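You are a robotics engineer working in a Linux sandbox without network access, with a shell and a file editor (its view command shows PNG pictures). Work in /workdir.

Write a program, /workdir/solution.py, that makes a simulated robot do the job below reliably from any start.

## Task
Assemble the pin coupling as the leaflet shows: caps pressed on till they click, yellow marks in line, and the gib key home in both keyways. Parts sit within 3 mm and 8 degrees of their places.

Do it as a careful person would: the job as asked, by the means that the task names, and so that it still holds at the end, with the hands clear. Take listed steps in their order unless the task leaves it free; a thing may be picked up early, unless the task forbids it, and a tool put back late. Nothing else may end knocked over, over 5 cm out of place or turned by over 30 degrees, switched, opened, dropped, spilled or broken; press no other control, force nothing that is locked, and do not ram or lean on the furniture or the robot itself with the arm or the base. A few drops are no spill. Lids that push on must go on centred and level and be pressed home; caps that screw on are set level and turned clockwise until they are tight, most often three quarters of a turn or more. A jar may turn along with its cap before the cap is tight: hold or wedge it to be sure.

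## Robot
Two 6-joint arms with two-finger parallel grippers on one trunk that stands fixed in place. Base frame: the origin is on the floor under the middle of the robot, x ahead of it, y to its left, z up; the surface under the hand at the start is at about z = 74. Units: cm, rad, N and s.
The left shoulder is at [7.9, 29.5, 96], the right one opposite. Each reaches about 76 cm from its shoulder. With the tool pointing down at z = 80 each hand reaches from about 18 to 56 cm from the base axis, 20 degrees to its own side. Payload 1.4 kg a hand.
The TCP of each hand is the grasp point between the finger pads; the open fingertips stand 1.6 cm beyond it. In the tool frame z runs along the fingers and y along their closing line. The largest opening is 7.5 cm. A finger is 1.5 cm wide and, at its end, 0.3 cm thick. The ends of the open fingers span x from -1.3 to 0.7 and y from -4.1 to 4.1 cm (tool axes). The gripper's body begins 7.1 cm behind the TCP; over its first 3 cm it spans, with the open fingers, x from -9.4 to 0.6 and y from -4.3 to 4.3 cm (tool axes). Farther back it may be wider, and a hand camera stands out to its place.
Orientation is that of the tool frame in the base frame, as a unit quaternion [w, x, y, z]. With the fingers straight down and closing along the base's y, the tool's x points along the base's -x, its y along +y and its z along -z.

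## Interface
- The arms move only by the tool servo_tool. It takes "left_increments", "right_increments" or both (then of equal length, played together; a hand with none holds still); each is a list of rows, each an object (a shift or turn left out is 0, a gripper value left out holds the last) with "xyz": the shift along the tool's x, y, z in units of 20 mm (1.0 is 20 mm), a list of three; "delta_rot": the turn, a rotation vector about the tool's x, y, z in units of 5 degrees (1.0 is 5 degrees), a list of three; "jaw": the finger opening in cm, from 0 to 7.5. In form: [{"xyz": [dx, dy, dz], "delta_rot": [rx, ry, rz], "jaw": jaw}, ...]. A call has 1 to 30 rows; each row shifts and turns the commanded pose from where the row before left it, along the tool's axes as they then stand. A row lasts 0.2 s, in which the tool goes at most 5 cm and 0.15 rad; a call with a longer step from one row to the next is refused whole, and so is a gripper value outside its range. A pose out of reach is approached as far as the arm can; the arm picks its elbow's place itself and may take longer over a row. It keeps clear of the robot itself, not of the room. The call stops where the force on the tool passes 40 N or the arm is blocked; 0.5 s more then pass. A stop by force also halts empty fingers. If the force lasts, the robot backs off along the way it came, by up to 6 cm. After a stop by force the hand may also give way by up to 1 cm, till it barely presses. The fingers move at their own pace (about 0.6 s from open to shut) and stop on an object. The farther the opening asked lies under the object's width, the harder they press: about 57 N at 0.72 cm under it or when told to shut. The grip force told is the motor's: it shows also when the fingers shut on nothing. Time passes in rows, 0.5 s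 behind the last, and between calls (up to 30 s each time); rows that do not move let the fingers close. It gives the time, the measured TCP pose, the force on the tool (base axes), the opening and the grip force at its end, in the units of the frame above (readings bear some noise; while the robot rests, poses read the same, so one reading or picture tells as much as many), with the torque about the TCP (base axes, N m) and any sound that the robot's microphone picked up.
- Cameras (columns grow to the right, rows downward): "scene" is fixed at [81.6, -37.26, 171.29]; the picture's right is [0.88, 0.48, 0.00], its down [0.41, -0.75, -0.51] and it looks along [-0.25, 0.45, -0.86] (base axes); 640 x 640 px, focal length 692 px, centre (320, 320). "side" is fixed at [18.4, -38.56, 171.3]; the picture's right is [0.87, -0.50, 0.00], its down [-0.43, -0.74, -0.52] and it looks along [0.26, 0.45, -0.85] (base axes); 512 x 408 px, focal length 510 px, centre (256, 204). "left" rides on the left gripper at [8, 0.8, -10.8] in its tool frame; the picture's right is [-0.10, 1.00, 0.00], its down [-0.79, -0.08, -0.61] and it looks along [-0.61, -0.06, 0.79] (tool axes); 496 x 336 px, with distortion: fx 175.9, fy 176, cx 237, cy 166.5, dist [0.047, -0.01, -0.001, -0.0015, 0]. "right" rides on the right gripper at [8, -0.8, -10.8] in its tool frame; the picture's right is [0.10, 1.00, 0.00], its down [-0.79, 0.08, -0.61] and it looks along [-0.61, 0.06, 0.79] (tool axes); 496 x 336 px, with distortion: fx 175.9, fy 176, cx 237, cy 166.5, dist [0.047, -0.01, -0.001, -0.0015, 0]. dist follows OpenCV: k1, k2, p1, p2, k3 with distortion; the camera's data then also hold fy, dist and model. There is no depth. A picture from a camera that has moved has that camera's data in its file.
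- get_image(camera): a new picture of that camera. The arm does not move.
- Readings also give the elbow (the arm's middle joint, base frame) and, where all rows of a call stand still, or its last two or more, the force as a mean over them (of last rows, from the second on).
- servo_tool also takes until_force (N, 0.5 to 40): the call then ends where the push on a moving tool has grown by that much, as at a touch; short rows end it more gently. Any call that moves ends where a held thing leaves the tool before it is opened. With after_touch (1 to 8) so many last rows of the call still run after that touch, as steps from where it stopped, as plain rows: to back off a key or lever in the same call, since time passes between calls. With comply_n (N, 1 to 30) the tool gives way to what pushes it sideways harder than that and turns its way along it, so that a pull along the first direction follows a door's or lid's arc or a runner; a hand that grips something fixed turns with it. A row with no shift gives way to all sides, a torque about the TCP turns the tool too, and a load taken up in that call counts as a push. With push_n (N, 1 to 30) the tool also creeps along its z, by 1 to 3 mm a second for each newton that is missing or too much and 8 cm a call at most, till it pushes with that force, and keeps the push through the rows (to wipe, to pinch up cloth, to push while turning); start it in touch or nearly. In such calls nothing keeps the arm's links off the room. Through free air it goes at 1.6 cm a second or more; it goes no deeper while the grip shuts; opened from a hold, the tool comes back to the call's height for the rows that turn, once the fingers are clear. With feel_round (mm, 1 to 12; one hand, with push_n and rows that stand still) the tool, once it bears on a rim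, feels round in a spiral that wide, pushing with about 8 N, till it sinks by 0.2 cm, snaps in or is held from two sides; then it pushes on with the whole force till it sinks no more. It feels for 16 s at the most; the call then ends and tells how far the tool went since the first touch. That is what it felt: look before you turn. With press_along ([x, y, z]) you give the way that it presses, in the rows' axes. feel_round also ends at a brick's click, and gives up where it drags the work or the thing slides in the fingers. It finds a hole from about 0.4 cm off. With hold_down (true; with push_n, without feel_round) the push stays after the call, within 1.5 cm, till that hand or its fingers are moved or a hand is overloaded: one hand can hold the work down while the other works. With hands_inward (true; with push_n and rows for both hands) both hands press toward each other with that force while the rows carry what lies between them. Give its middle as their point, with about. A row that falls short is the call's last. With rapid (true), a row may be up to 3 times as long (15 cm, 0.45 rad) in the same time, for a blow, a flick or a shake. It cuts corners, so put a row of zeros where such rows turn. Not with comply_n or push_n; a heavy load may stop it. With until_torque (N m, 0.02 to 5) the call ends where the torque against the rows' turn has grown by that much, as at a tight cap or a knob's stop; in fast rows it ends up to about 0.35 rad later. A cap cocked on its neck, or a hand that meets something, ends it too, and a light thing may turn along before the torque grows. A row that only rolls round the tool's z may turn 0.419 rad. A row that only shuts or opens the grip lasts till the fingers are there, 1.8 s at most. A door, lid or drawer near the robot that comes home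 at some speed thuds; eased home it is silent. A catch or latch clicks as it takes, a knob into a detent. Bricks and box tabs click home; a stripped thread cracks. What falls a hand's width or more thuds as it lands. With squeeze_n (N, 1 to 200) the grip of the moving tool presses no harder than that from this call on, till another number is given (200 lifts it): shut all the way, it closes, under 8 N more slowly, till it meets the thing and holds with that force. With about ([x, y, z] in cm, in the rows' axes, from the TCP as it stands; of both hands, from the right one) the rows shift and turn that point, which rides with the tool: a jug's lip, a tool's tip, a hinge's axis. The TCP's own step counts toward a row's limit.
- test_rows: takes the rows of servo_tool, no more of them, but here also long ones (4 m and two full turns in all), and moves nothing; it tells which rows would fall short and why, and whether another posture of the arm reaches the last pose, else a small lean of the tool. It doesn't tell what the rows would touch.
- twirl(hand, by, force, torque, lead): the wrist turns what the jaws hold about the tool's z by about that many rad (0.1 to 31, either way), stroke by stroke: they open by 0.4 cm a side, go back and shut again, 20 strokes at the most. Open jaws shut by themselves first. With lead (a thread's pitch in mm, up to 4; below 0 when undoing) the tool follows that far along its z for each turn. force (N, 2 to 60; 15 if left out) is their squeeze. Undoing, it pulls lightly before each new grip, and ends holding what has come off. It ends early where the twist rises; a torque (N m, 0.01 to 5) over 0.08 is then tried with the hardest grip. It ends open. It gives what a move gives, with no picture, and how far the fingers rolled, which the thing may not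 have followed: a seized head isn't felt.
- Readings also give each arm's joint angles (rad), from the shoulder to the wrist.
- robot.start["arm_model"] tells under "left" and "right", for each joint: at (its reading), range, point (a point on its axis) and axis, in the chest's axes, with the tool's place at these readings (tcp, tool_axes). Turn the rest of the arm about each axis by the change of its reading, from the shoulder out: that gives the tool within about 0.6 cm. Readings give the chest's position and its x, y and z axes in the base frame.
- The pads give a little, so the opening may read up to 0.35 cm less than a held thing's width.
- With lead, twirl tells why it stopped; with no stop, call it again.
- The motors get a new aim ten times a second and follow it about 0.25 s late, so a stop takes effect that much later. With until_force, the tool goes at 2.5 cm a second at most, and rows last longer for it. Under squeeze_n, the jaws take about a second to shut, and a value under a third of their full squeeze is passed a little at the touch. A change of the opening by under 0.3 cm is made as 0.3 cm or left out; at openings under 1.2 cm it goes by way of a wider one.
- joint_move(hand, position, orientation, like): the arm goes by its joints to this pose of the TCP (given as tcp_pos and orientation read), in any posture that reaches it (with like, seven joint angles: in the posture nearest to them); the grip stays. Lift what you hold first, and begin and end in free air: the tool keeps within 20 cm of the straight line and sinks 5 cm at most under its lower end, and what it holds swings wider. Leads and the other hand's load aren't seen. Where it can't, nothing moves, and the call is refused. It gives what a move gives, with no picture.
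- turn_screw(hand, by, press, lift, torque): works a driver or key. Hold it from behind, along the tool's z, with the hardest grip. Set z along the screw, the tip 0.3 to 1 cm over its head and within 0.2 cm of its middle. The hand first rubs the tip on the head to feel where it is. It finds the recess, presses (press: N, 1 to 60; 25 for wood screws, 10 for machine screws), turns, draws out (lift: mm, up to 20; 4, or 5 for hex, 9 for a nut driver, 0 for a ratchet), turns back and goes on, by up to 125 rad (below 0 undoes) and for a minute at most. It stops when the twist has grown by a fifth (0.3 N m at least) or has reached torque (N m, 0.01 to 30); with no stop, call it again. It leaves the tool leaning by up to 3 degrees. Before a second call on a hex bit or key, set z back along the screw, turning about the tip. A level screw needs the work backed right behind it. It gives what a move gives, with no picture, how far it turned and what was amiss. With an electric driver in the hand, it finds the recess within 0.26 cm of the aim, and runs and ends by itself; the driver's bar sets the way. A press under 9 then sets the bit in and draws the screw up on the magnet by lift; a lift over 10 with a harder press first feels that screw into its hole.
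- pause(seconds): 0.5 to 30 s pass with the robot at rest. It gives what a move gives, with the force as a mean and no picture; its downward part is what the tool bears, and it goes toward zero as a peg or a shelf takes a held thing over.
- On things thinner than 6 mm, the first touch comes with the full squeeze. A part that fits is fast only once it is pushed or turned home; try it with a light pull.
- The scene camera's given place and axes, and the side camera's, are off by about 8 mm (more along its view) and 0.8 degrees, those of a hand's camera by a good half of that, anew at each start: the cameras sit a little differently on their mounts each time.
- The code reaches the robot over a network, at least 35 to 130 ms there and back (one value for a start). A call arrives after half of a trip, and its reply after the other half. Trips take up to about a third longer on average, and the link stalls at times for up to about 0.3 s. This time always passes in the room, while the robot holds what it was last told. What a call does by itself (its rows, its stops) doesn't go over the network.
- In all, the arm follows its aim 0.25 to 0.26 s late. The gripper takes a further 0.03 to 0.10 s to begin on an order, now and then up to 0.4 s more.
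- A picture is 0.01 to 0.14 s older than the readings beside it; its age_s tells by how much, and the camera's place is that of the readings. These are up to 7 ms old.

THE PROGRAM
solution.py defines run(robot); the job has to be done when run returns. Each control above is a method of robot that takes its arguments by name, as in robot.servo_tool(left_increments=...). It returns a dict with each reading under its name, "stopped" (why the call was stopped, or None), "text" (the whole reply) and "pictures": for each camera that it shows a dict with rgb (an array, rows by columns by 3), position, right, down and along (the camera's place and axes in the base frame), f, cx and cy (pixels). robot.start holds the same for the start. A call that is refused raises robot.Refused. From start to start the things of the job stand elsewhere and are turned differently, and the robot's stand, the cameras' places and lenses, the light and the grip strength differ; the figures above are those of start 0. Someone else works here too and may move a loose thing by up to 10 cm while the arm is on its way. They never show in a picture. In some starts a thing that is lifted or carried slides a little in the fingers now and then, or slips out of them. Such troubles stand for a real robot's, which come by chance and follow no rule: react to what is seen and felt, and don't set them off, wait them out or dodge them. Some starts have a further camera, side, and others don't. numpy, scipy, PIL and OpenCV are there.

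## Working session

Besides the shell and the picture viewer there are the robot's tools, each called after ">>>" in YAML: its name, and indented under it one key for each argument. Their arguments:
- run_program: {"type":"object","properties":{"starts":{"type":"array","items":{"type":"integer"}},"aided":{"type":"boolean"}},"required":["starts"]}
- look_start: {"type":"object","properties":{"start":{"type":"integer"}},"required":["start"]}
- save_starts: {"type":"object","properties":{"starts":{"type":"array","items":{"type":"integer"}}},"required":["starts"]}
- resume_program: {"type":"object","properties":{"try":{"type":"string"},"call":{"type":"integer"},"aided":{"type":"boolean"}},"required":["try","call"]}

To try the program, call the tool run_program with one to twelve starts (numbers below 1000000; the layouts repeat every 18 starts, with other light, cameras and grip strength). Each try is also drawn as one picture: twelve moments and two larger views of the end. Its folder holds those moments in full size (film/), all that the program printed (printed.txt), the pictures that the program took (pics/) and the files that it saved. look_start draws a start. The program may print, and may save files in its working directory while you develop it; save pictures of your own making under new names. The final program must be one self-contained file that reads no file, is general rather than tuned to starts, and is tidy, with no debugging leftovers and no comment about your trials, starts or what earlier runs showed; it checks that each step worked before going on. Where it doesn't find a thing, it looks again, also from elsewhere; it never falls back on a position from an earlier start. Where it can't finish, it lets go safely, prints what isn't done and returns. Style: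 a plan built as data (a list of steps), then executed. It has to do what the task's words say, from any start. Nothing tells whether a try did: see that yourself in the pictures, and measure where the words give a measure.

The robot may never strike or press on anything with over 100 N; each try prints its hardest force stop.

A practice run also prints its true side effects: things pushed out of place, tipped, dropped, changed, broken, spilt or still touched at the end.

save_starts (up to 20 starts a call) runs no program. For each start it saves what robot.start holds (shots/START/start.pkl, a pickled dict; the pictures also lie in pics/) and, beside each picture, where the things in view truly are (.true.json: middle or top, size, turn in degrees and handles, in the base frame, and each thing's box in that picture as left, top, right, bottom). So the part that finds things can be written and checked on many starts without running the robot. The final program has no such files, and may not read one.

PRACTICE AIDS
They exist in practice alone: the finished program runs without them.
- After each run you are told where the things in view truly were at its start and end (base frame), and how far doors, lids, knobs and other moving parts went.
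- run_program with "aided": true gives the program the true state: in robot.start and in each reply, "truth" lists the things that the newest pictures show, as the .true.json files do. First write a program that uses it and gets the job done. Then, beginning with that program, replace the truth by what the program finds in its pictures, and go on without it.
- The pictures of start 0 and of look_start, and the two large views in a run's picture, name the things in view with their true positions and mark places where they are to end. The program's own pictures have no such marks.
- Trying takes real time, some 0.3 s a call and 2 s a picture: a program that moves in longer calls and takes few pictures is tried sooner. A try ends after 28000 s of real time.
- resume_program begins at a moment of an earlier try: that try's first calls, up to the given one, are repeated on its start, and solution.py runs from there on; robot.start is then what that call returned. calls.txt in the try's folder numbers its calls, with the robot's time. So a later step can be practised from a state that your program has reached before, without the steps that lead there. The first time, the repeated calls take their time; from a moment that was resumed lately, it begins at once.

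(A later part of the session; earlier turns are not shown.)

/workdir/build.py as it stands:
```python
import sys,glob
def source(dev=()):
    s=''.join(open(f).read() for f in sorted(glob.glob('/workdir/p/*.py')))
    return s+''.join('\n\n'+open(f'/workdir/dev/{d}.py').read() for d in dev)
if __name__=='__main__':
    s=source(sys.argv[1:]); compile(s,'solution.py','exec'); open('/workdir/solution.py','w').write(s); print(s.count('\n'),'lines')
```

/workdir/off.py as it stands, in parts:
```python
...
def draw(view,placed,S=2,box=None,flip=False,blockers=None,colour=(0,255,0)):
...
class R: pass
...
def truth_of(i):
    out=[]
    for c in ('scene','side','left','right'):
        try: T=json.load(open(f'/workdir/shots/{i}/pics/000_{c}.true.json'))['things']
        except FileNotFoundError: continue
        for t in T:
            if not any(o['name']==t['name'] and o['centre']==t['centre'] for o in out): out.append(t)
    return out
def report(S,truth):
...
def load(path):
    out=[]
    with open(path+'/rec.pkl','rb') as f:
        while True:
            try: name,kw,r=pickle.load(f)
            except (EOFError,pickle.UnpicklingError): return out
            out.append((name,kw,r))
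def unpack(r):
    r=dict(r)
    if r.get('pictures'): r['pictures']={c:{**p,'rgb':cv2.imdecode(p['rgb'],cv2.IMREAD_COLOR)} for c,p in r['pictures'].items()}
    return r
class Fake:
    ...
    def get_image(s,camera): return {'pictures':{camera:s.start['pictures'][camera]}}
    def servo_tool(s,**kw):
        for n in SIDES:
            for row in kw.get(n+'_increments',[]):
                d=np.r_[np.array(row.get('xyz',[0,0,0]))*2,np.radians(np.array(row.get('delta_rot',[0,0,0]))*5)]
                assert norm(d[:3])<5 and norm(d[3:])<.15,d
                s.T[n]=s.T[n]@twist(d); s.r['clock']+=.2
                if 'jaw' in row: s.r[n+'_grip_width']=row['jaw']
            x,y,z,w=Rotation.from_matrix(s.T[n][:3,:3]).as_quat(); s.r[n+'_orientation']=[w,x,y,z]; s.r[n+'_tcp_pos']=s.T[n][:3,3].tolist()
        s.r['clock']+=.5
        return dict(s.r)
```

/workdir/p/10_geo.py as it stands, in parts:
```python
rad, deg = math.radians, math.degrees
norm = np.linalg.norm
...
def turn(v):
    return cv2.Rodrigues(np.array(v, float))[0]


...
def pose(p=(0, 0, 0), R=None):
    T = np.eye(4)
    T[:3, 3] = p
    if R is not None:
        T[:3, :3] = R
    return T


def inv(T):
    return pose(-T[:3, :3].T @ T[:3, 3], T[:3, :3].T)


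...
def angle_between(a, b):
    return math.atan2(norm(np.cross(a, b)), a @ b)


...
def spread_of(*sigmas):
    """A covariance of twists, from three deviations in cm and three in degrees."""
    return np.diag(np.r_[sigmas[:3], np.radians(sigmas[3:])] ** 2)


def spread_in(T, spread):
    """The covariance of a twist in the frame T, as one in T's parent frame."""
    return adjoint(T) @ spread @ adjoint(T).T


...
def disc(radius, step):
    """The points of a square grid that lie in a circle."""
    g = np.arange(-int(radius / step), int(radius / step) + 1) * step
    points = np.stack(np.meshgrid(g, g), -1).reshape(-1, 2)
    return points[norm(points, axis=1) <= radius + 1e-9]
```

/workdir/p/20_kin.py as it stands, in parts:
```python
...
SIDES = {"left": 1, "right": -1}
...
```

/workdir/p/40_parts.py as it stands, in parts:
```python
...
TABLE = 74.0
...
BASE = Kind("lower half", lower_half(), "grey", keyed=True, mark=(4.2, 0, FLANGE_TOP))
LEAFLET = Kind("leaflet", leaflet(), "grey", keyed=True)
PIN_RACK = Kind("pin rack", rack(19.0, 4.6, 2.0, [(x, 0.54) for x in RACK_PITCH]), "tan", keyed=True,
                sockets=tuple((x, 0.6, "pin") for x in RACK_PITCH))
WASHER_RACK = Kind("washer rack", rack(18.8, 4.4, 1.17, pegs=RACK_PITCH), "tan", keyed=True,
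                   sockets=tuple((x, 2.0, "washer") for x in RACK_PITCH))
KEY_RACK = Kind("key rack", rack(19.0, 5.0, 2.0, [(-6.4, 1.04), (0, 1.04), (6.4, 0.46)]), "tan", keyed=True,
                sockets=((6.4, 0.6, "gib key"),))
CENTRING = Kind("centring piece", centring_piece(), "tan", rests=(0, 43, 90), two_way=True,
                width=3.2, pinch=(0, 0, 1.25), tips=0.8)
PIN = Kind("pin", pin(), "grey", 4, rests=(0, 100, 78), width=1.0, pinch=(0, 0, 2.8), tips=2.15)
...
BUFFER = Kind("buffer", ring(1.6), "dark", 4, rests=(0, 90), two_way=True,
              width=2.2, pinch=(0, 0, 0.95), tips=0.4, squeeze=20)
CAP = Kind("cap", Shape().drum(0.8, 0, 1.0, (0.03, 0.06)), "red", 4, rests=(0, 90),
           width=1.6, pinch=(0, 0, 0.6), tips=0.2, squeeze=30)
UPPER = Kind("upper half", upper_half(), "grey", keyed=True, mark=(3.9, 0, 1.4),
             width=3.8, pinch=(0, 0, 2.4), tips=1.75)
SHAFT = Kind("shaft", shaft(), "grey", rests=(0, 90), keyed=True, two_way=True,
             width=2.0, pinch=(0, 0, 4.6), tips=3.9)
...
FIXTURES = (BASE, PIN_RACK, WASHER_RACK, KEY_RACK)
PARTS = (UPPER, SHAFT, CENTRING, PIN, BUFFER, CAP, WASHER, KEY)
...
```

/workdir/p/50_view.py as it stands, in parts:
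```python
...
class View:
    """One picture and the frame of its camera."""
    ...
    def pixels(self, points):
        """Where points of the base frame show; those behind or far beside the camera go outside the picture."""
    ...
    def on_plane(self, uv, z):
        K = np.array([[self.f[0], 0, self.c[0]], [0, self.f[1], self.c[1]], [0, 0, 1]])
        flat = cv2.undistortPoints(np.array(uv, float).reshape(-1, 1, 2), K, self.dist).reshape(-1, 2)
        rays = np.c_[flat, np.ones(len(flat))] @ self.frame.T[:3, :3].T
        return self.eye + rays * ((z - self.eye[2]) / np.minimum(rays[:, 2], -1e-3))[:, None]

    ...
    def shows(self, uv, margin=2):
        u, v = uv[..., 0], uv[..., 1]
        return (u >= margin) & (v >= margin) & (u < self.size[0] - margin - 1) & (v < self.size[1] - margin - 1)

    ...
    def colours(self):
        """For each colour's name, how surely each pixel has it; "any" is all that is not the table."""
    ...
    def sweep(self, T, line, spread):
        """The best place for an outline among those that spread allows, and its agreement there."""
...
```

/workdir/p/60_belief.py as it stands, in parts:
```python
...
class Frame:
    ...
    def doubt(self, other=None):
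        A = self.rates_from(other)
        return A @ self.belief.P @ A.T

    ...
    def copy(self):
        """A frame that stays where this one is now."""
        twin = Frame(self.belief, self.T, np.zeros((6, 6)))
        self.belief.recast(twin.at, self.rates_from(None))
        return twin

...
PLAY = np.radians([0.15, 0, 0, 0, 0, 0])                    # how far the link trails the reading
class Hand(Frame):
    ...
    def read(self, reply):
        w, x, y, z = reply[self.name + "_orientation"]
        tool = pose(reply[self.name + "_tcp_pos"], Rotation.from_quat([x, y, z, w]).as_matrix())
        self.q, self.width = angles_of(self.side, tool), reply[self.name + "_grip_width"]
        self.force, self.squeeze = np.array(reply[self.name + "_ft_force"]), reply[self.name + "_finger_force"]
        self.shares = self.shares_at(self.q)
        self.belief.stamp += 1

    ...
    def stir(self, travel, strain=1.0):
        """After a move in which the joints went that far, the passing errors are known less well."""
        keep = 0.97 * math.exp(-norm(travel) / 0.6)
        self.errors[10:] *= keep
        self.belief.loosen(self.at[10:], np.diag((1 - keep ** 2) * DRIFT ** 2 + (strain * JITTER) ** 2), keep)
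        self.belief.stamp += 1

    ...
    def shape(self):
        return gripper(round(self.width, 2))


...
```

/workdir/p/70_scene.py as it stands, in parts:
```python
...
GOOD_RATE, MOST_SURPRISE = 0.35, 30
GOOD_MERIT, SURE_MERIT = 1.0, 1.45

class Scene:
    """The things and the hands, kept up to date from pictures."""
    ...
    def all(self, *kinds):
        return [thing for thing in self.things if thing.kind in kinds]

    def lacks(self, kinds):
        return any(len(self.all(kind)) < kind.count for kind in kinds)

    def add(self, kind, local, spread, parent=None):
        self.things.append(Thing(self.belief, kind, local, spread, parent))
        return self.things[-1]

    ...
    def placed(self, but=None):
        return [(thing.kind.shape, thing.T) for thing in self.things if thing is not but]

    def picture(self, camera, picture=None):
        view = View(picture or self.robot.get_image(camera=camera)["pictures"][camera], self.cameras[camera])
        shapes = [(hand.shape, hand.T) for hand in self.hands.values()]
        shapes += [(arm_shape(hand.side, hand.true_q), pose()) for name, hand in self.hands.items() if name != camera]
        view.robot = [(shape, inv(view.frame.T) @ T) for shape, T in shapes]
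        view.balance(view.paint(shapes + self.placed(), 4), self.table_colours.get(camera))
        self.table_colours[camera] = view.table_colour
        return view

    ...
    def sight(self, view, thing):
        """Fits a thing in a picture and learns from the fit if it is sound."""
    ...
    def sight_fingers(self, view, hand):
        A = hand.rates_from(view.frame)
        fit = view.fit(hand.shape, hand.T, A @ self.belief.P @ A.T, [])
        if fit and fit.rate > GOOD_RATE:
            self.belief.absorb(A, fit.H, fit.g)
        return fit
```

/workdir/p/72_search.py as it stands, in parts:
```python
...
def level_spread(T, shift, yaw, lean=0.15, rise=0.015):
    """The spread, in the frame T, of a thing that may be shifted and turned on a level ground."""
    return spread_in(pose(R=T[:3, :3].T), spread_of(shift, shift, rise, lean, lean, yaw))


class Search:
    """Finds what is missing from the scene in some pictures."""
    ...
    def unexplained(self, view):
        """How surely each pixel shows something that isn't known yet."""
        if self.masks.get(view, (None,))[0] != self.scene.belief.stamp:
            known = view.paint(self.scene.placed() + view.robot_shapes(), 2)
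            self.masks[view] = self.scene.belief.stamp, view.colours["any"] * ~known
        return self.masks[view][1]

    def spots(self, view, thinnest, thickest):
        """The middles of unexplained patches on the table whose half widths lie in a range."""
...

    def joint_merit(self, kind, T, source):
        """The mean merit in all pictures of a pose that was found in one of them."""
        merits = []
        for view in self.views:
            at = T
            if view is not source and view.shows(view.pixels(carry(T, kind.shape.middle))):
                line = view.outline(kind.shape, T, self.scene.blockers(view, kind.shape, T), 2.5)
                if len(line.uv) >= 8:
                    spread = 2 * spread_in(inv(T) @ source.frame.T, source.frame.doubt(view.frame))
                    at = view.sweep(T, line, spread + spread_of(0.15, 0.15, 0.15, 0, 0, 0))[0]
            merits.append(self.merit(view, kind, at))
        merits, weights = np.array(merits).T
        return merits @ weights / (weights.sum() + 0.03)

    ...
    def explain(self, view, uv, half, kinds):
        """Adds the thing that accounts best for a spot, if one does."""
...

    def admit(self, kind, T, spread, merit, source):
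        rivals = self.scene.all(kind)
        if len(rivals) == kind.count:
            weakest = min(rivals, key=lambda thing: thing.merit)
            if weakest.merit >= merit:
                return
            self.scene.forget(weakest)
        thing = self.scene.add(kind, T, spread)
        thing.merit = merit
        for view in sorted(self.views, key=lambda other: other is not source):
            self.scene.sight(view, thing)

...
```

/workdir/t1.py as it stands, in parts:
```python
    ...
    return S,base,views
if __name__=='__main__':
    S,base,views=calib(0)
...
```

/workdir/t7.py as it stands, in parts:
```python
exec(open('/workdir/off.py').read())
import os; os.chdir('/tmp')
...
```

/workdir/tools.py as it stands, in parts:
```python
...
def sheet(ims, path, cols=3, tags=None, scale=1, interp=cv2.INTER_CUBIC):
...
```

>>> run_program:
  starts: [19,22,23,24,26,28,30,31,33]
  aided: true

```text
start 19: the program ran to its end; ended at 36 s after 26 calls; force stops 0; side effects: none; picture: runs/007_start19/film.png
truly, at the start (base frame, cm): drive pin middle [29.3, 29.2, 76.2], turned 81.0 degrees; brass pin washer middle [47.7, 34.2, 76.2], turned -102.0 degrees; rubber buffer middle [34.2, -19.4, 74.8], turned -138.0 degrees; drive pin middle [62.2, 3.0, 76.2], turned 83.0 degrees; brass pin washer middle [46.7, 29.5, 76.2], turned -102.0 degrees; rubber buffer middle [67.7, 2.8, 74.8], turned 179.0 degrees; drive pin middle [41.6, 8.7, 76.2], turned 162.0 degrees; brass pin washer middle [45.7, 24.8, 76.2], turned -102.0 degrees; rubber buffer middle [40.8, -23.4, 74.8], turned -127.0 degrees; drive pin middle [58.8, 1.7, 74.8], turned -122.0 degrees; brass pin washer middle [44.8, 20.1, 76.2], turned -102.0 degrees; rubber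 buffer middle [32.6, -23.8, 74.8], turned 88.0 degrees; centring piece middle [55.2, 19.8, 75.1], turned 152.0 degrees; upper coupling half middle [49.4, -13.8, 75.7], turned 68.0 degrees; keywayed shaft middle [65.5, 42.7, 77.1], turned -138.0 degrees; gib key middle [59.9, 22.2, 76.5], turned -88.0 degrees
truly, at the end (base frame, cm): drive pin middle [29.3, 29.2, 76.2], turned 81.0 degrees; brass pin washer middle [47.7, 34.2, 76.2], turned -102.0 degrees; rubber buffer middle [34.2, -19.4, 74.8], turned -138.0 degrees; drive pin middle [62.2, 3.0, 76.2], turned 83.0 degrees; brass pin washer middle [46.7, 29.5, 76.2], turned -102.0 degrees; rubber buffer middle [67.7, 2.8, 74.8], turned 179.0 degrees; drive pin middle [41.6, 8.7, 76.2], turned 162.0 degrees; brass pin washer middle [45.7, 24.8, 76.2], turned -102.0 degrees; rubber buffer middle [40.8, -23.4, 74.8], turned -127.0 degrees; drive pin middle [58.8, 1.7, 74.8], turned -122.0 degrees; brass pin washer middle [44.8, 20.1, 76.2], turned -102.0 degrees; rubber buffer middle [32.6, -23.8, 74.8], turned 88.0 degrees; centring piece middle [55.2, 19.8, 75.1], turned 152.0 degrees; upper coupling half middle [49.4, -13.8, 75.7], turned 68.0 degrees; keywayed shaft middle [65.5, 42.7, 77.1], turned -138.0 degrees; gib key middle [59.9, 22.2, 76.5], turned -88.0 degrees

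start 22: the program ran to its end; ended at 33 s after 26 calls; force stops 0; side effects: none; picture: runs/007_start22/film.png
truly, at the start (base frame, cm): drive pin middle [43.3, 7.3, 75.0], turned 130.0 degrees; brass pin washer middle [49.6, 21.8, 76.2], turned -99.0 degrees; rubber buffer middle [38.4, -45.6, 74.8], turned -146.0 degrees; drive pin middle [45.3, -13.0, 77.0], turned -85.0 degrees; brass pin washer middle [48.8, 17.1, 76.2], turned -99.0 degrees; rubber buffer middle [38.9, -52.5, 74.8], turned 26.0 degrees; drive pin middle [37.0, -5.9, 76.2], turned -26.0 degrees; brass pin washer middle [48.1, 12.3, 76.2], turned -99.0 degrees; rubber buffer middle [62.4, -12.9, 74.8], turned 121.0 degrees; drive pin middle [41.1, -5.5, 76.2], turned -58.0 degrees; brass pin washer middle [47.4, 7.6, 76.2], turned -99.0 degrees; rubber buffer middle [64.1, -36.5, 74.8], turned -54.0 degrees; centring piece middle [46.1, -3.4, 75.1], turned -41.0 degrees; upper coupling half middle [47.4, -39.2, 75.7], turned 10.0 degrees; keywayed shaft middle [64.6, 1.6, 77.1], turned 174.0 degrees; gib key middle [57.5, 12.5, 76.5], turned -90.0 degrees
truly, at the end (base frame, cm): drive pin middle [43.3, 7.3, 75.0], turned 130.0 degrees; brass pin washer middle [49.6, 21.8, 76.2], turned -99.0 degrees; rubber buffer middle [38.4, -45.6, 74.8], turned -146.0 degrees; drive pin middle [45.3, -13.0, 77.0], turned -85.0 degrees; brass pin washer middle [48.8, 17.1, 76.2], turned -99.0 degrees; rubber buffer middle [38.9, -52.5, 74.8], turned 26.0 degrees; drive pin middle [37.0, -5.9, 76.2], turned -26.0 degrees; brass pin washer middle [48.1, 12.3, 76.2], turned -99.0 degrees; rubber buffer middle [62.4, -12.9, 74.8], turned 121.0 degrees; drive pin middle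 [41.1, -5.5, 76.2], turned -58.0 degrees; brass pin washer middle [47.4, 7.6, 76.2], turned -99.0 degrees; rubber buffer middle [64.1, -36.5, 74.8], turned -54.0 degrees; centring piece middle [46.1, -3.4, 75.1], turned -41.0 degrees; upper coupling half middle [47.4, -39.2, 75.7], turned 10.0 degrees; keywayed shaft middle [64.6, 1.6, 77.1], turned 174.0 degrees; gib key middle [57.5, 12.5, 76.5], turned -90.0 degrees

start 23: the program ran to its end; ended at 35 s after 26 calls; force stops 0; side effects: none; picture: runs/007_start23/film.png
truly, at the start (base frame, cm): drive pin middle [64.2, 13.4, 76.2], turned -71.0 degrees; brass pin washer middle [38.0, 28.2, 76.2], turned -90.0 degrees; rubber buffer middle [21.7, -3.4, 74.8], turned 32.0 degrees; drive pin middle [34.2, 6.3, 76.2], turned -21.0 degrees; brass pin washer middle [38.0, 23.4, 76.2], turned -90.0 degrees; rubber buffer middle [21.7, -41.5, 74.8], turned -23.0 degrees; drive pin middle [21.7, 20.9, 76.2], turned 27.0 degrees; brass pin washer middle [38.0, 18.6, 76.2], turned -90.0 degrees; rubber buffer middle [43.7, -32.0, 74.8], turned -60.0 degrees; drive pin middle [54.8, 30.4, 76.2], turned -124.0 degrees; brass pin washer middle [38.0, 13.8, 76.2], turned -90.0 degrees; rubber buffer middle [29.3, -11.1, 74.8], turned 101.0 degrees; centring piece middle [28.8, 5.8, 75.1], turned -173.0 degrees; upper coupling half middle [32.7, -21.5, 75.7], turned 29.0 degrees; keywayed shaft middle [49.5, -0.4, 77.1], turned -6.0 degrees; gib key middle [45.8, 14.0, 76.5], turned -88.0 degrees
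truly, at the end (base frame, cm): drive pin middle [64.2, 13.4, 76.2], turned -71.0 degrees; brass pin washer middle [38.0, 28.2, 76.2], turned -90.0 degrees; rubber buffer middle [21.7, -3.4, 74.8], turned 32.0 degrees; drive pin middle [34.2, 6.3, 76.2], turned -21.0 degrees; brass pin washer middle [38.0, 23.4, 76.2], turned -90.0 degrees; rubber buffer middle [21.7, -41.5, 74.8], turned -23.0 degrees; drive pin middle [21.7, 20.9, 76.2], turned 27.0 degrees; brass pin washer middle [38.0, 18.6, 76.2], turned -90.0 degrees; rubber buffer middle [43.7, -32.0, 74.8], turned -60.0 degrees; drive pin middle [54.8, 30.4, 76.2], turned -124.0 degrees; brass pin washer middle [38.0, 13.8, 76.2], turned -90.0 degrees; rubber buffer middle [29.3, -11.1, 74.8], turned 101.0 degrees; centring piece middle [28.8, 5.8, 75.1], turned -173.0 degrees; upper coupling half middle [32.7, -21.5, 75.7], turned 29.0 degrees; keywayed shaft middle [49.5, -0.4, 77.1], turned -6.0 degrees; gib key middle [45.8, 14.0, 76.5], turned -88.0 degrees

start 24: the program ran to its end; ended at 35 s after 26 calls; force stops 0; side effects: none; picture: runs/007_start24/film.png
truly, at the start (base frame, cm): drive pin middle [69.8, 10.8, 76.2], turned -125.0 degrees; brass pin washer middle [52.2, 24.6, 76.2], turned -88.0 degrees; rubber buffer middle [41.7, -37.6, 74.8], turned 179.0 degrees; drive pin middle [49.2, 30.7, 76.2], turned 22.0 degrees; brass pin washer middle [52.3, 19.8, 76.2], turned -88.0 degrees; rubber buffer middle [46.3, -26.1, 74.8], turned 162.0 degrees; drive pin middle [42.5, 9.7, 76.2], turned 26.0 degrees; brass pin washer middle [52.5, 15.0, 76.2], turned -88.0 degrees; rubber buffer middle [38.5, -12.9, 74.8], turned -69.0 degrees; drive pin middle [40.0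, -6.8, 76.2], turned -150.0 degrees; brass pin washer middle [52.6, 10.2, 76.2], turned -88.0 degrees; rubber buffer middle [54.9, -27.2, 74.8], turned -131.0 degrees; centring piece middle [50.5, 39.0, 75.1], turned -105.0 degrees; upper coupling half middle [60.9, -17.4, 75.7], turned -151.0 degrees; keywayed shaft middle [51.9, 44.7, 77.1], turned 10.0 degrees; gib key middle [63.0, 24.6, 76.5], turned -82.0 degrees
truly, at the end (base frame, cm): drive pin middle [69.8, 10.8, 76.2], turned -125.0 degrees; brass pin washer middle [52.2, 24.6, 76.2], turned -88.0 degrees; rubber buffer middle [41.7, -37.6, 74.8], turned 179.0 degrees; drive pin middle [49.2, 30.7, 76.2], turned 22.0 degrees; brass pin washer middle [52.3, 19.8, 76.2], turned -88.0 degrees; rubber buffer middle [46.3, -26.1, 74.8], turned 162.0 degrees; drive pin middle [42.5, 9.7, 76.2], turned 26.0 degrees; brass pin washer middle [52.5, 15.0, 76.2], turned -88.0 degrees; rubber buffer middle [38.5, -12.9, 74.8], turned -69.0 degrees; drive pin middle [40.0, -6.8, 76.2], turned -150.0 degrees; brass pin washer middle [52.6, 10.2, 76.2], turned -88.0 degrees; rubber buffer middle [54.9, -27.2, 74.8], turned -131.0 degrees; centring piece middle [50.5, 39.0, 75.1], turned -105.0 degrees; upper coupling half middle [60.9, -17.4, 75.7], turned -151.0 degrees; keywayed shaft middle [51.9, 44.7, 77.1], turned 10.0 degrees; gib key middle [63.0, 24.6, 76.5], turned -82.0 degrees

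start 26: the program ran to its end; ended at 30 s after 22 calls; force stops 0; side effects: none; picture: runs/007_start26/film.png
truly, at the start (base frame, cm): drive pin middle [62.2, 22.7, 76.2], turned 61.0 degrees; brass pin washer middle [37.7, 17.3, 76.2], turned -101.0 degrees; rubber buffer middle [32.4, -36.4, 74.8], turned 95.0 degrees; drive pin middle [50.9, -10.8, 76.2], turned 90.0 degrees; brass pin washer middle [36.8, 12.6, 76.2], turned -101.0 degrees; rubber buffer middle [48.4, -32.0, 74.8], turned -106.0 degrees; drive pin middle [30.7, -10.1, 76.2], turned 142.0 degrees; brass pin washer middle [35.9, 7.9, 76.2], turned -101.0 degrees; rubber buffer middle [53.5, -27.9, 74.8], turned 19.0 degrees; drive pin middle [44.3, -21.0, 77.0], turned 12.0 degrees; brass pin washer middle [35.1, 3.1, 76.2], turned -101.0 degrees; rubber buffer middle [43.2, -38.4, 74.8], turned 16.0 degrees; centring piece middle [38.1, 23.8, 75.1], turned -169.0 degrees; upper coupling half middle [41.3, -55.8, 75.7], turned 107.0 degrees; keywayed shaft middle [43.1, 20.4, 77.1], turned 146.0 degrees; gib key middle [49.0, 4.2, 76.5], turned -90.0 degrees
truly, at the end (base frame, cm): drive pin middle [62.2, 22.7, 76.2], turned 61.0 degrees; brass pin washer middle [37.7, 17.3, 76.2], turned -101.0 degrees; rubber buffer middle [32.4, -36.4, 74.8], turned 95.0 degrees; drive pin middle [50.9, -10.8, 76.2], turned 90.0 degrees; brass pin washer middle [36.8, 12.6, 76.2], turned -101.0 degrees; rubber buffer middle [48.4, -32.0, 74.8], turned -106.0 degrees; drive pin middle [30.7, -10.1, 76.2], turned 142.0 degrees; brass pin washer middle [35.9, 7.9, 76.2], turned -101.0 degrees; rubber buffer middle [53.5, -27.9, 74.8], turned 19.0 degrees; drive pin middle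 [44.3, -21.0, 77.0], turned 12.0 degrees; brass pin washer middle [35.1, 3.1, 76.2], turned -101.0 degrees; rubber buffer middle [43.2, -38.4, 74.8], turned 16.0 degrees; centring piece middle [38.1, 23.8, 75.1], turned -169.0 degrees; upper coupling half middle [41.3, -55.8, 75.7], turned 107.0 degrees; keywayed shaft middle [43.1, 20.4, 77.1], turned 146.0 degrees; gib key middle [49.0, 4.2, 76.5], turned -90.0 degrees

start 28: the program ran to its end; ended at 34 s after 26 calls; force stops 0; side effects: none; picture: runs/007_start28/film.png
truly, at the start (base frame, cm): drive pin middle [50.6, 8.4, 76.2], turned 64.0 degrees; brass pin washer middle [45.4, 36.8, 76.2], turned -92.0 degrees; rubber buffer middle [66.3, 9.1, 74.8], turned 34.0 degrees; drive pin middle [36.0, 7.7, 76.2], turned 38.0 degrees; brass pin washer middle [45.3, 32.0, 76.2], turned -92.0 degrees; rubber buffer middle [45.8, -41.9, 74.8], turned 7.0 degrees; drive pin middle [31.4, 21.8, 76.2], turned 22.0 degrees; brass pin washer middle [45.1, 27.2, 76.2], turned -92.0 degrees; rubber buffer middle [40.2, 4.5, 74.8], turned -70.0 degrees; drive pin middle [56.3, 39.3, 76.2], turned 107.0 degrees; brass pin washer middle [44.9, 22.4, 76.2], turned -92.0 degrees; rubber buffer middle [49.9, -20.4, 74.8], turned 32.0 degrees; centring piece middle [60.2, 19.6, 75.4], turned 46.0 degrees; upper coupling half middle [63.9, -14.7, 75.7], turned -17.0 degrees; keywayed shaft middle [53.0, 32.4, 77.1], turned -168.0 degrees; gib key middle [65.6, 17.4, 76.5], turned -67.0 degrees
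truly, at the end (base frame, cm): drive pin middle [50.6, 8.4, 76.2], turned 64.0 degrees; brass pin washer middle [45.4, 36.8, 76.2], turned -92.0 degrees; rubber buffer middle [66.3, 9.1, 74.8], turned 34.0 degrees; drive pin middle [36.0, 7.7, 76.2], turned 38.0 degrees; brass pin washer middle [45.3, 32.0, 76.2], turned -92.0 degrees; rubber buffer middle [45.8, -41.9, 74.8], turned 7.0 degrees; drive pin middle [31.4, 21.8, 76.2], turned 22.0 degrees; brass pin washer middle [45.1, 27.2, 76.2], turned -92.0 degrees; rubber buffer middle [40.2, 4.5, 74.8], turned -70.0 degrees; drive pin middle [56.3, 39.3, 76.2], turned 107.0 degrees; brass pin washer middle [44.9, 22.4, 76.2], turned -92.0 degrees; rubber buffer middle [49.9, -20.4, 74.8], turned 32.0 degrees; centring piece middle [60.2, 19.6, 75.4], turned 46.0 degrees; upper coupling half middle [63.9, -14.7, 75.7], turned -17.0 degrees; keywayed shaft middle [53.0, 32.4, 77.1], turned -168.0 degrees; gib key middle [65.6, 17.4, 76.5], turned -67.0 degrees

start 30: the program ran to its end; ended at 37 s after 26 calls; force stops 0; side effects: none; picture: runs/007_start30/film.png
truly, at the start (base frame, cm): drive pin middle [76.8, 31.0, 76.2], turned 168.0 degrees; brass pin washer middle [50.1, 40.3, 76.2], turned -110.0 degrees; rubber buffer middle [43.6, 12.3, 74.8], turned -34.0 degrees; drive pin middle [59.3, 43.9, 76.2], turned -102.0 degrees; brass pin washer middle [48.5, 35.8, 76.2], turned -110.0 degrees; rubber buffer middle [39.9, -32.1, 74.8], turned -178.0 degrees; drive pin middle [41.2, 17.1, 76.2], turned -152.0 degrees; brass pin washer middle [46.8, 31.3, 76.2], turned -110.0 degrees; rubber buffer middle [59.0, -15.8, 74.8], turned -102.0 degrees; drive pin middle [32.2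, 34.2, 76.2], turned -57.0 degrees; brass pin washer middle [45.2, 26.8, 76.2], turned -110.0 degrees; rubber buffer middle [40.2, 5.9, 74.8], turned 44.0 degrees; centring piece middle [52.7, 11.2, 75.4], turned -170.0 degrees; upper coupling half middle [47.9, -22.2, 75.7], turned 140.0 degrees; keywayed shaft middle [49.7, 51.2, 77.1], turned 92.0 degrees; gib key middle [62.7, 16.3, 76.5], turned -90.0 degrees
truly, at the end (base frame, cm): drive pin middle [76.8, 31.0, 76.2], turned 168.0 degrees; brass pin washer middle [50.1, 40.3, 76.2], turned -110.0 degrees; rubber buffer middle [43.6, 12.3, 74.8], turned -34.0 degrees; drive pin middle [59.3, 43.9, 76.2], turned -102.0 degrees; brass pin washer middle [48.5, 35.8, 76.2], turned -110.0 degrees; rubber buffer middle [39.9, -32.1, 74.8], turned -178.0 degrees; drive pin middle [41.2, 17.1, 76.2], turned -152.0 degrees; brass pin washer middle [46.8, 31.3, 76.2], turned -110.0 degrees; rubber buffer middle [59.0, -15.8, 74.8], turned -102.0 degrees; drive pin middle [32.2, 34.2, 76.2], turned -57.0 degrees; brass pin washer middle [45.2, 26.8, 76.2], turned -110.0 degrees; rubber buffer middle [40.2, 5.9, 74.8], turned 44.0 degrees; centring piece middle [52.7, 11.2, 75.4], turned -170.0 degrees; upper coupling half middle [47.9, -22.2, 75.7], turned 140.0 degrees; keywayed shaft middle [49.7, 51.2, 77.1], turned 92.0 degrees; gib key middle [62.7, 16.3, 76.5], turned -90.0 degrees

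start 31: the program ran to its end; ended at 34 s after 26 calls; force stops 0; side effects: none; picture: runs/007_start31/film.png
truly, at the start (base frame, cm): drive pin middle [45.9, 10.4, 76.2], turned -161.0 degrees; brass pin washer middle [49.2, 32.0, 76.2], turned -92.0 degrees; rubber buffer middle [41.7, -36.7, 74.8], turned 37.0 degrees; drive pin middle [32.7, 15.0, 76.2], turned -41.0 degrees; brass pin washer middle [49.1, 27.2, 76.2], turned -92.0 degrees; rubber buffer middle [33.3, -7.8, 74.8], turned 117.0 degrees; drive pin middle [42.2, -3.2, 76.2], turned 123.0 degrees; brass pin washer middle [48.9, 22.4, 76.2], turned -92.0 degrees; rubber buffer middle [30.3, -0.3, 74.8], turned 28.0 degrees; drive pin middle [30.7, 5.9, 76.2], turned 19.0 degrees; brass pin washer middle [48.8, 17.6, 76.2], turned -92.0 degrees; rubber buffer middle [40.3, -45.0, 74.8], turned 125.0 degrees; centring piece middle [64.5, 16.2, 75.1], turned -100.0 degrees; upper coupling half middle [59.3, -37.4, 75.7], turned 96.0 degrees; keywayed shaft middle [49.9, 45.3, 77.1], turned -16.0 degrees; gib key middle [60.3, 23.5, 76.5], turned -98.0 degrees
truly, at the end (base frame, cm): drive pin middle [45.9, 10.4, 76.2], turned -161.0 degrees; brass pin washer middle [49.2, 32.0, 76.2], turned -92.0 degrees; rubber buffer middle [41.7, -36.7, 74.8], turned 37.0 degrees; drive pin middle [32.7, 15.0, 76.2], turned -41.0 degrees; brass pin washer middle [49.1, 27.2, 76.2], turned -92.0 degrees; rubber buffer middle [33.3, -7.8, 74.8], turned 117.0 degrees; drive pin middle [42.2, -3.2, 76.2], turned 123.0 degrees; brass pin washer middle [48.9, 22.4, 76.2], turned -92.0 degrees; rubber buffer middle [30.3, -0.3, 74.8], turned 28.0 degrees; drive pin middle [30.7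, 5.9, 76.2], turned 19.0 degrees; brass pin washer middle [48.8, 17.6, 76.2], turned -92.0 degrees; rubber buffer middle [40.3, -45.0, 74.8], turned 125.0 degrees; centring piece middle [64.5, 16.2, 75.1], turned -100.0 degrees; upper coupling half middle [59.3, -37.4, 75.7], turned 96.0 degrees; keywayed shaft middle [49.9, 45.3, 77.1], turned -16.0 degrees; gib key middle [60.3, 23.5, 76.5], turned -98.0 degrees

start 33: the program ran to its end; ended at 35 s after 26 calls; force stops 0; side effects: none; picture: runs/007_start33/film.png
truly, at the start (base frame, cm): drive pin middle [32.8, 11.5, 76.2], turned 66.0 degrees; brass pin washer middle [46.2, 37.3, 76.2], turned -88.0 degrees; rubber buffer middle [53.0, -12.9, 74.8], turned 126.0 degrees; drive pin middle [71.1, 38.1, 76.2], turned 46.0 degrees; brass pin washer middle [46.4, 32.5, 76.2], turned -88.0 degrees; rubber buffer middle [36.0, 2.4, 74.8], turned 16.0 degrees; drive pin middle [35.9, 38.9, 76.2], turned -129.0 degrees; brass pin washer middle [46.5, 27.7, 76.2], turned -88.0 degrees; rubber buffer middle [54.7, -18.9, 74.8], turned -88.0 degrees; drive pin middle [55.0, 8.6, 76.2], turned 101.0 degrees; brass pin washer middle [46.7, 22.9, 76.2], turned -88.0 degrees; rubber buffer middle [36.4, -28.0, 74.8], turned 88.0 degrees; centring piece middle [31.8, 31.9, 75.1], turned -88.0 degrees; upper coupling half middle [53.4, -28.4, 75.7], turned 9.0 degrees; keywayed shaft middle [53.2, 37.0, 77.1], turned -99.0 degrees; gib key middle [68.1, 18.6, 76.5], turned -55.0 degrees
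truly, at the end (base frame, cm): drive pin middle [32.8, 11.5, 76.2], turned 66.0 degrees; brass pin washer middle [46.2, 37.3, 76.2], turned -88.0 degrees; rubber buffer middle [53.0, -12.9, 74.8], turned 126.0 degrees; drive pin middle [71.1, 38.1, 76.2], turned 46.0 degrees; brass pin washer middle [46.4, 32.5, 76.2], turned -88.0 degrees; rubber buffer middle [36.0, 2.4, 74.8], turned 16.0 degrees; drive pin middle [35.9, 38.9, 76.2], turned -129.0 degrees; brass pin washer middle [46.5, 27.7, 76.2], turned -88.0 degrees; rubber buffer middle [54.7, -18.9, 74.8], turned -88.0 degrees; drive pin middle [55.0, 8.6, 76.2], turned 101.0 degrees; brass pin washer middle [46.7, 22.9, 76.2], turned -88.0 degrees; rubber buffer middle [36.4, -28.0, 74.8], turned 88.0 degrees; centring piece middle [31.8, 31.9, 75.1], turned -88.0 degrees; upper coupling half middle [53.4, -28.4, 75.7], turned 9.0 degrees; keywayed shaft middle [53.2, 37.0, 77.1], turned -99.0 degrees; gib key middle [68.1, 18.6, 76.5], turned -55.0 degrees
```

```bash
cd /workdir; cat runs/007_start22/log.txt; python3 - <<'E'
s=open('/workdir/p/70_scene.py').read()
s=s.replace('''    def picture(self, camera, picture=None):
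        view = View(picture or self.robot.get_image(camera=camera)["pictures"][camera], self.cameras[camera])
''','''    def picture(self, camera, picture=None, keep=False):
        """Takes a picture. One to keep gets a frame of its own, which stays when the hand moves on."""
        frame = self.cameras[camera]
        view = View(picture or self.robot.get_image(camera=camera)["pictures"][camera], frame.copy() if keep else frame)
''')
s=s.replace('''        return any(len(self.all(kind)) < kind.count for kind in kinds)''','''        return [kind for kind in kinds if sum(thing.merit > FAIR_MERIT for thing in self.all(kind)) < kind.count]''')
s=s.replace("GOOD_MERIT, SURE_MERIT = 1.0, 1.45","GOOD_MERIT, FAIR_MERIT, SURE_MERIT = 1.0, 1.25, 1.7")
open('/workdir/p/70_scene.py','w').write(s)
s=open('/workdir/p/72_search.py').read()
a=s.index('    def admit(')
s=s[:a]+'''    def admit(self, kind, T, spread, merit, source=None):
        thing = self.scene.add(kind, T, spread)
        thing.merit = merit
        for view in sorted(self.views, key=lambda other: other is not source):
            self.scene.sight(view, thing)
        return thing

    def find(self, kinds, thinnest, thickest):
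        for view in self.views:
            for uv, half in list(self.spots(view, thinnest, thickest)):
                if self.scene.lacks(kinds) and view.read(self.unexplained(view), uv + disc(4, 1)).mean() > 0.1:
                    self.explain(view, uv, half, kinds)

    def find_table(self):
        """Finds the table's ends, and the leaflet as the place of its size where no picture shows the table."""
        grid = np.stack(np.meshgrid(np.arange(10, 110), np.arange(-90, 90), TABLE, indexing="ij"), -1)[:, :, 0]
        bare = np.zeros(grid.shape[:2], np.float32)
        for view in self.views:
            uv = view.pixels(grid)
            bare = np.maximum(bare, view.shows(uv) * (1 - view.read(view.colours["any"], uv)))
        wide = grid[0, (bare > 0.8).sum(0) > 12, 1]
        self.scene.ends = wide.min() + 1, wide.max() - 1
        x, y = np.mgrid[-30:31, -30:31].astype(np.float32)
        best = 0.5, None
        for yaw in np.radians(np.arange(0, 360, 3)):
            u, v = x * math.cos(yaw) + y * math.sin(yaw), abs(y * math.cos(yaw) - x * math.sin(yaw))
            under, around = (u > 0) & (u < 12) & (v < 21.2), (u > -3) & (u < 12) & (v < 24)
            around &= ~under
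            match = cv2.filter2D(bare, -1, around / around.sum() - under / under.sum(), borderType=cv2.BORDER_CONSTANT)
            at = grid[np.unravel_index(match.argmax(), match.shape)]
            if match.max() > best[0] and at[:2] @ (math.cos(yaw), math.sin(yaw)) > 0:
                best = match.max(), pose(at, turn(yaw * Z))
        if best[1] is not None:
            self.admit(LEAFLET, best[1], level_spread(best[1], 1.5, 2), SURE_MERIT)

    def find_in_racks(self):
        """Looks for the things that the racks are made for."""
        for rack in self.scene.all(*FIXTURES):
            for x, z, name in rack.kind.sockets:
                kind, at = next(kind for kind in PARTS if kind.name == name), rack.T @ pose((x, 0, z))
                if all(norm(thing.T[:3, 3] - at[:3, 3]) > 1 for thing in self.scene.all(kind)):
                    poses = [at @ pose(R=turn(rad(yaw) * Z)) for yaw in (range(0, 360, 15) if kind.keyed else [0])]
                    merit, T = max(((self.joint_merit(kind, T), T) for T in poses), key=lambda entry: entry[0])
                    if merit > FAIR_MERIT:
                        self.admit(kind, T, level_spread(T, 0.25, 12, 2 if kind.keyed else 0.15, 0.03), merit)

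    def find_all(self):
        self.find([BASE, UPPER], 2, 9)
        if not self.scene.all(LEAFLET):
            self.find_table()
        self.find([PIN_RACK, WASHER_RACK, KEY_RACK], 1.3, 6)
        self.find_in_racks()
        self.find([SHAFT, CENTRING, PIN, BUFFER, CAP], 0.2, 2)
'''
s=s.replace('''    def joint_merit(self, kind, T, source):''','''    def joint_merit(self, kind, T, source=None):''')
s=s.replace('''                    spread = 2 * spread_in(inv(T) @ source.frame.T, source.frame.doubt(view.frame))
                    at = view.sweep(T, line, spread + spread_of(0.15, 0.15, 0.15, 0, 0, 0))[0]''','''                    spread = 2 * spread_in(inv(T) @ source.frame.T, source.frame.doubt(view.frame)) if source else 0
                    at = view.sweep(T, line, spread + spread_of(0.12, 0.12, 0.12, 0, 0, 0))[0]''')
open('/workdir/p/72_search.py','w').write(s)
E
cat > t8.py <<'E'
exec(open('/workdir/off.py').read())
import glob
V='-v' in sys.argv
if V:
    jm=Search.joint_merit
    def j(self,kind,T,src=None):
        m=jm(self,kind,T,src)
        if src: print('   ',kind.name,T[:3,3],'tilt',round(deg(angle_between(T[:3,2],Z))),'view',self.views.index(src),'joint',round(m,2))
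        return m
    Search.joint_merit=j
    ex=Search.explain
    def e(self,view,uv,half,kinds):
        print('spot',self.views.index(view),uv,view.on_plane(uv,75)[0],round(half,2)); ex(self,view,uv,half,kinds)
    Search.explain=e
def survey(st):
    rec=load(glob.glob(f'/workdir/runs/00[78]_start{st}')[0])
    r=R(); r.start=unpack(rec[0][2]); S=Scene(r)
    views=[S.picture(c,r.start['pictures'][c],c in SIDES) for c in ('scene','side','left','right') if c in r.start['pictures']]
    Search(S,views).find([BASE,UPPER],2,9)
    for name,kw,rep in rec[1:]:
        if name=='servo_tool':
            for h in S.hands.values():
                q=h.q; h.read(rep)
                if h.name+'_increments' in kw: h.play=np.clip(h.play+h.q-q,-PLAY,PLAY); h.stir(h.q-q)
        else:
            c=kw['camera']; v=S.picture(c,unpack(rep)['pictures'][c],c in SIDES)
            if c in SIDES: S.sight_fingers(v,S.hands[c]); views.append(v)
            else: views.insert(0,v)
            for t in S.things: S.sight(v,t)
    return S,views
if __name__=='__main__':
  ims=[]
  for st in [int(a) for a in sys.argv[1:] if a[0]!='-']:
    t=time.time(); S,views=survey(st); t1=time.time()
    Search(S,views).find_all()
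    print(st,st%18,round(t1-t),round(time.time()-t1),S.all(BASE)[0].T[:2,3],np.round(S.ends-S.all(BASE)[0].T[1,3]),[np.round(l.T[:2,3]) for l in S.all(LEAFLET)],report(S,truth_of(st%18)),flush=True)
    ims+=[draw(v,S.placed(),660) for v in (views if V else views[:1])]
  sheet(ims[:18],'v/a.png',3)
E
(python3 t8.py 19 22 23 24 26 > v/o1 & python3 t8.py 28 30 31 33 > v/o2; wait; cat v/o1 v/o2)
```

```text
left 0 0 42 3.4 [ 0.08 -0.04  0.11] True
left -10 20 50 2.2 [0.04 0.33 0.09] True
left 10 18 50 2.3 [-0.05 -0.41 -0.1 ] True
left 8 40 50 2.3 [0.11 0.02 0.08] False
left -8 40 50 2.1 [-0.01 -0.15  0.02] True
right 0 0 50 2.4 [-0.04  0.11 -0.22] True
right -10 20 50 2.4 [-0.12  0.05  0.02] True
right 10 18 50 2.3 [-0.12  0.15  0.04] True
right 8 40 35 2.4 [ 0.21 -0.01 -0.08] False
right -8 40 42 1.7 [-0.11 -0.23  0.13] False
19 1 5 25 [51.59  3.77] [-61.  60.] [array([74., -5.])] worst 0.45 lack {'shaft': -1} ['tilt pin 79 vs 104', 'yaw gib key 8'] low [('pin', 1.04), ('pin', 1.09), ('shaft', 1.2)]
28 10 4 15 [50.66 -1.76] [-60.  61.] [array([73.,  7.])] worst 0.30 lack {'pin': -1} ['tilt centring piece 0 vs 43', 'yaw gib key -15'] low [('pin', 1.2)]
30 12 5 13 [50.56  4.66] [-61.  60.] [array([73., -5.])] worst 0.33 lack {'washer': 4} ['no washer', 'no washer', 'no washer', 'no washer', 'tilt centring piece 0 vs 43'] low [('pin rack', 1.26), ('pin', 1.28)]
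31 13 3 11 [51.92 -0.32] [-62.  60.] [array([73., -5.])] worst 0.38 lack {'shaft': -1} [] low []
33 15 3 12 [50.74 -2.83] [-61.  61.] [array([ 71., -13.])] worst 0.29 lack {'shaft': -1, 'gib key': 1} ['no gib key'] low []Traceback (most recent call last):
  File "/workdir/t8.py", line 35, in <module>
    Search(S,views).find_all()
    ~~~~~~~~~~~~~~~~~~~~~~~~^^
  File "solution.py", line 1190, in find_all
  File "solution.py", line 1183, in find_in_racks
  File "solution.py", line 1143, in admit
    self.scene.forget(weakest)
    ~~~~~~~~~~~~~~~~~^^^^^^^^^
  File "solution.py", line 1012, in sight
    self.belief.absorb(A, fit.H, fit.g)
      ~~~~~~~~~~~~~~~~^^^^^^^^^^^^^^^^^
  File "solution.py", line 749, in fit
    self.agreement(self.outline(shape, now, blockers)), best @ prior @ best)
    ~~~~~~~~~~~~~~^^^^^^^^^^^^^^^^^^^^^^^^^^^^^^^^^^^^
  File "solution.py", line 681, in agreement
    field = self.read(self.field(blur), uv, border=cv2.BORDER_CONSTANT)
  File "solution.py", line 601, in read
    grid = np.asarray(uv, np.float32).reshape(-1, uv.shape[-2], 2)
ValueError: cannot reshape array of size 0 into shape (0,2)
```

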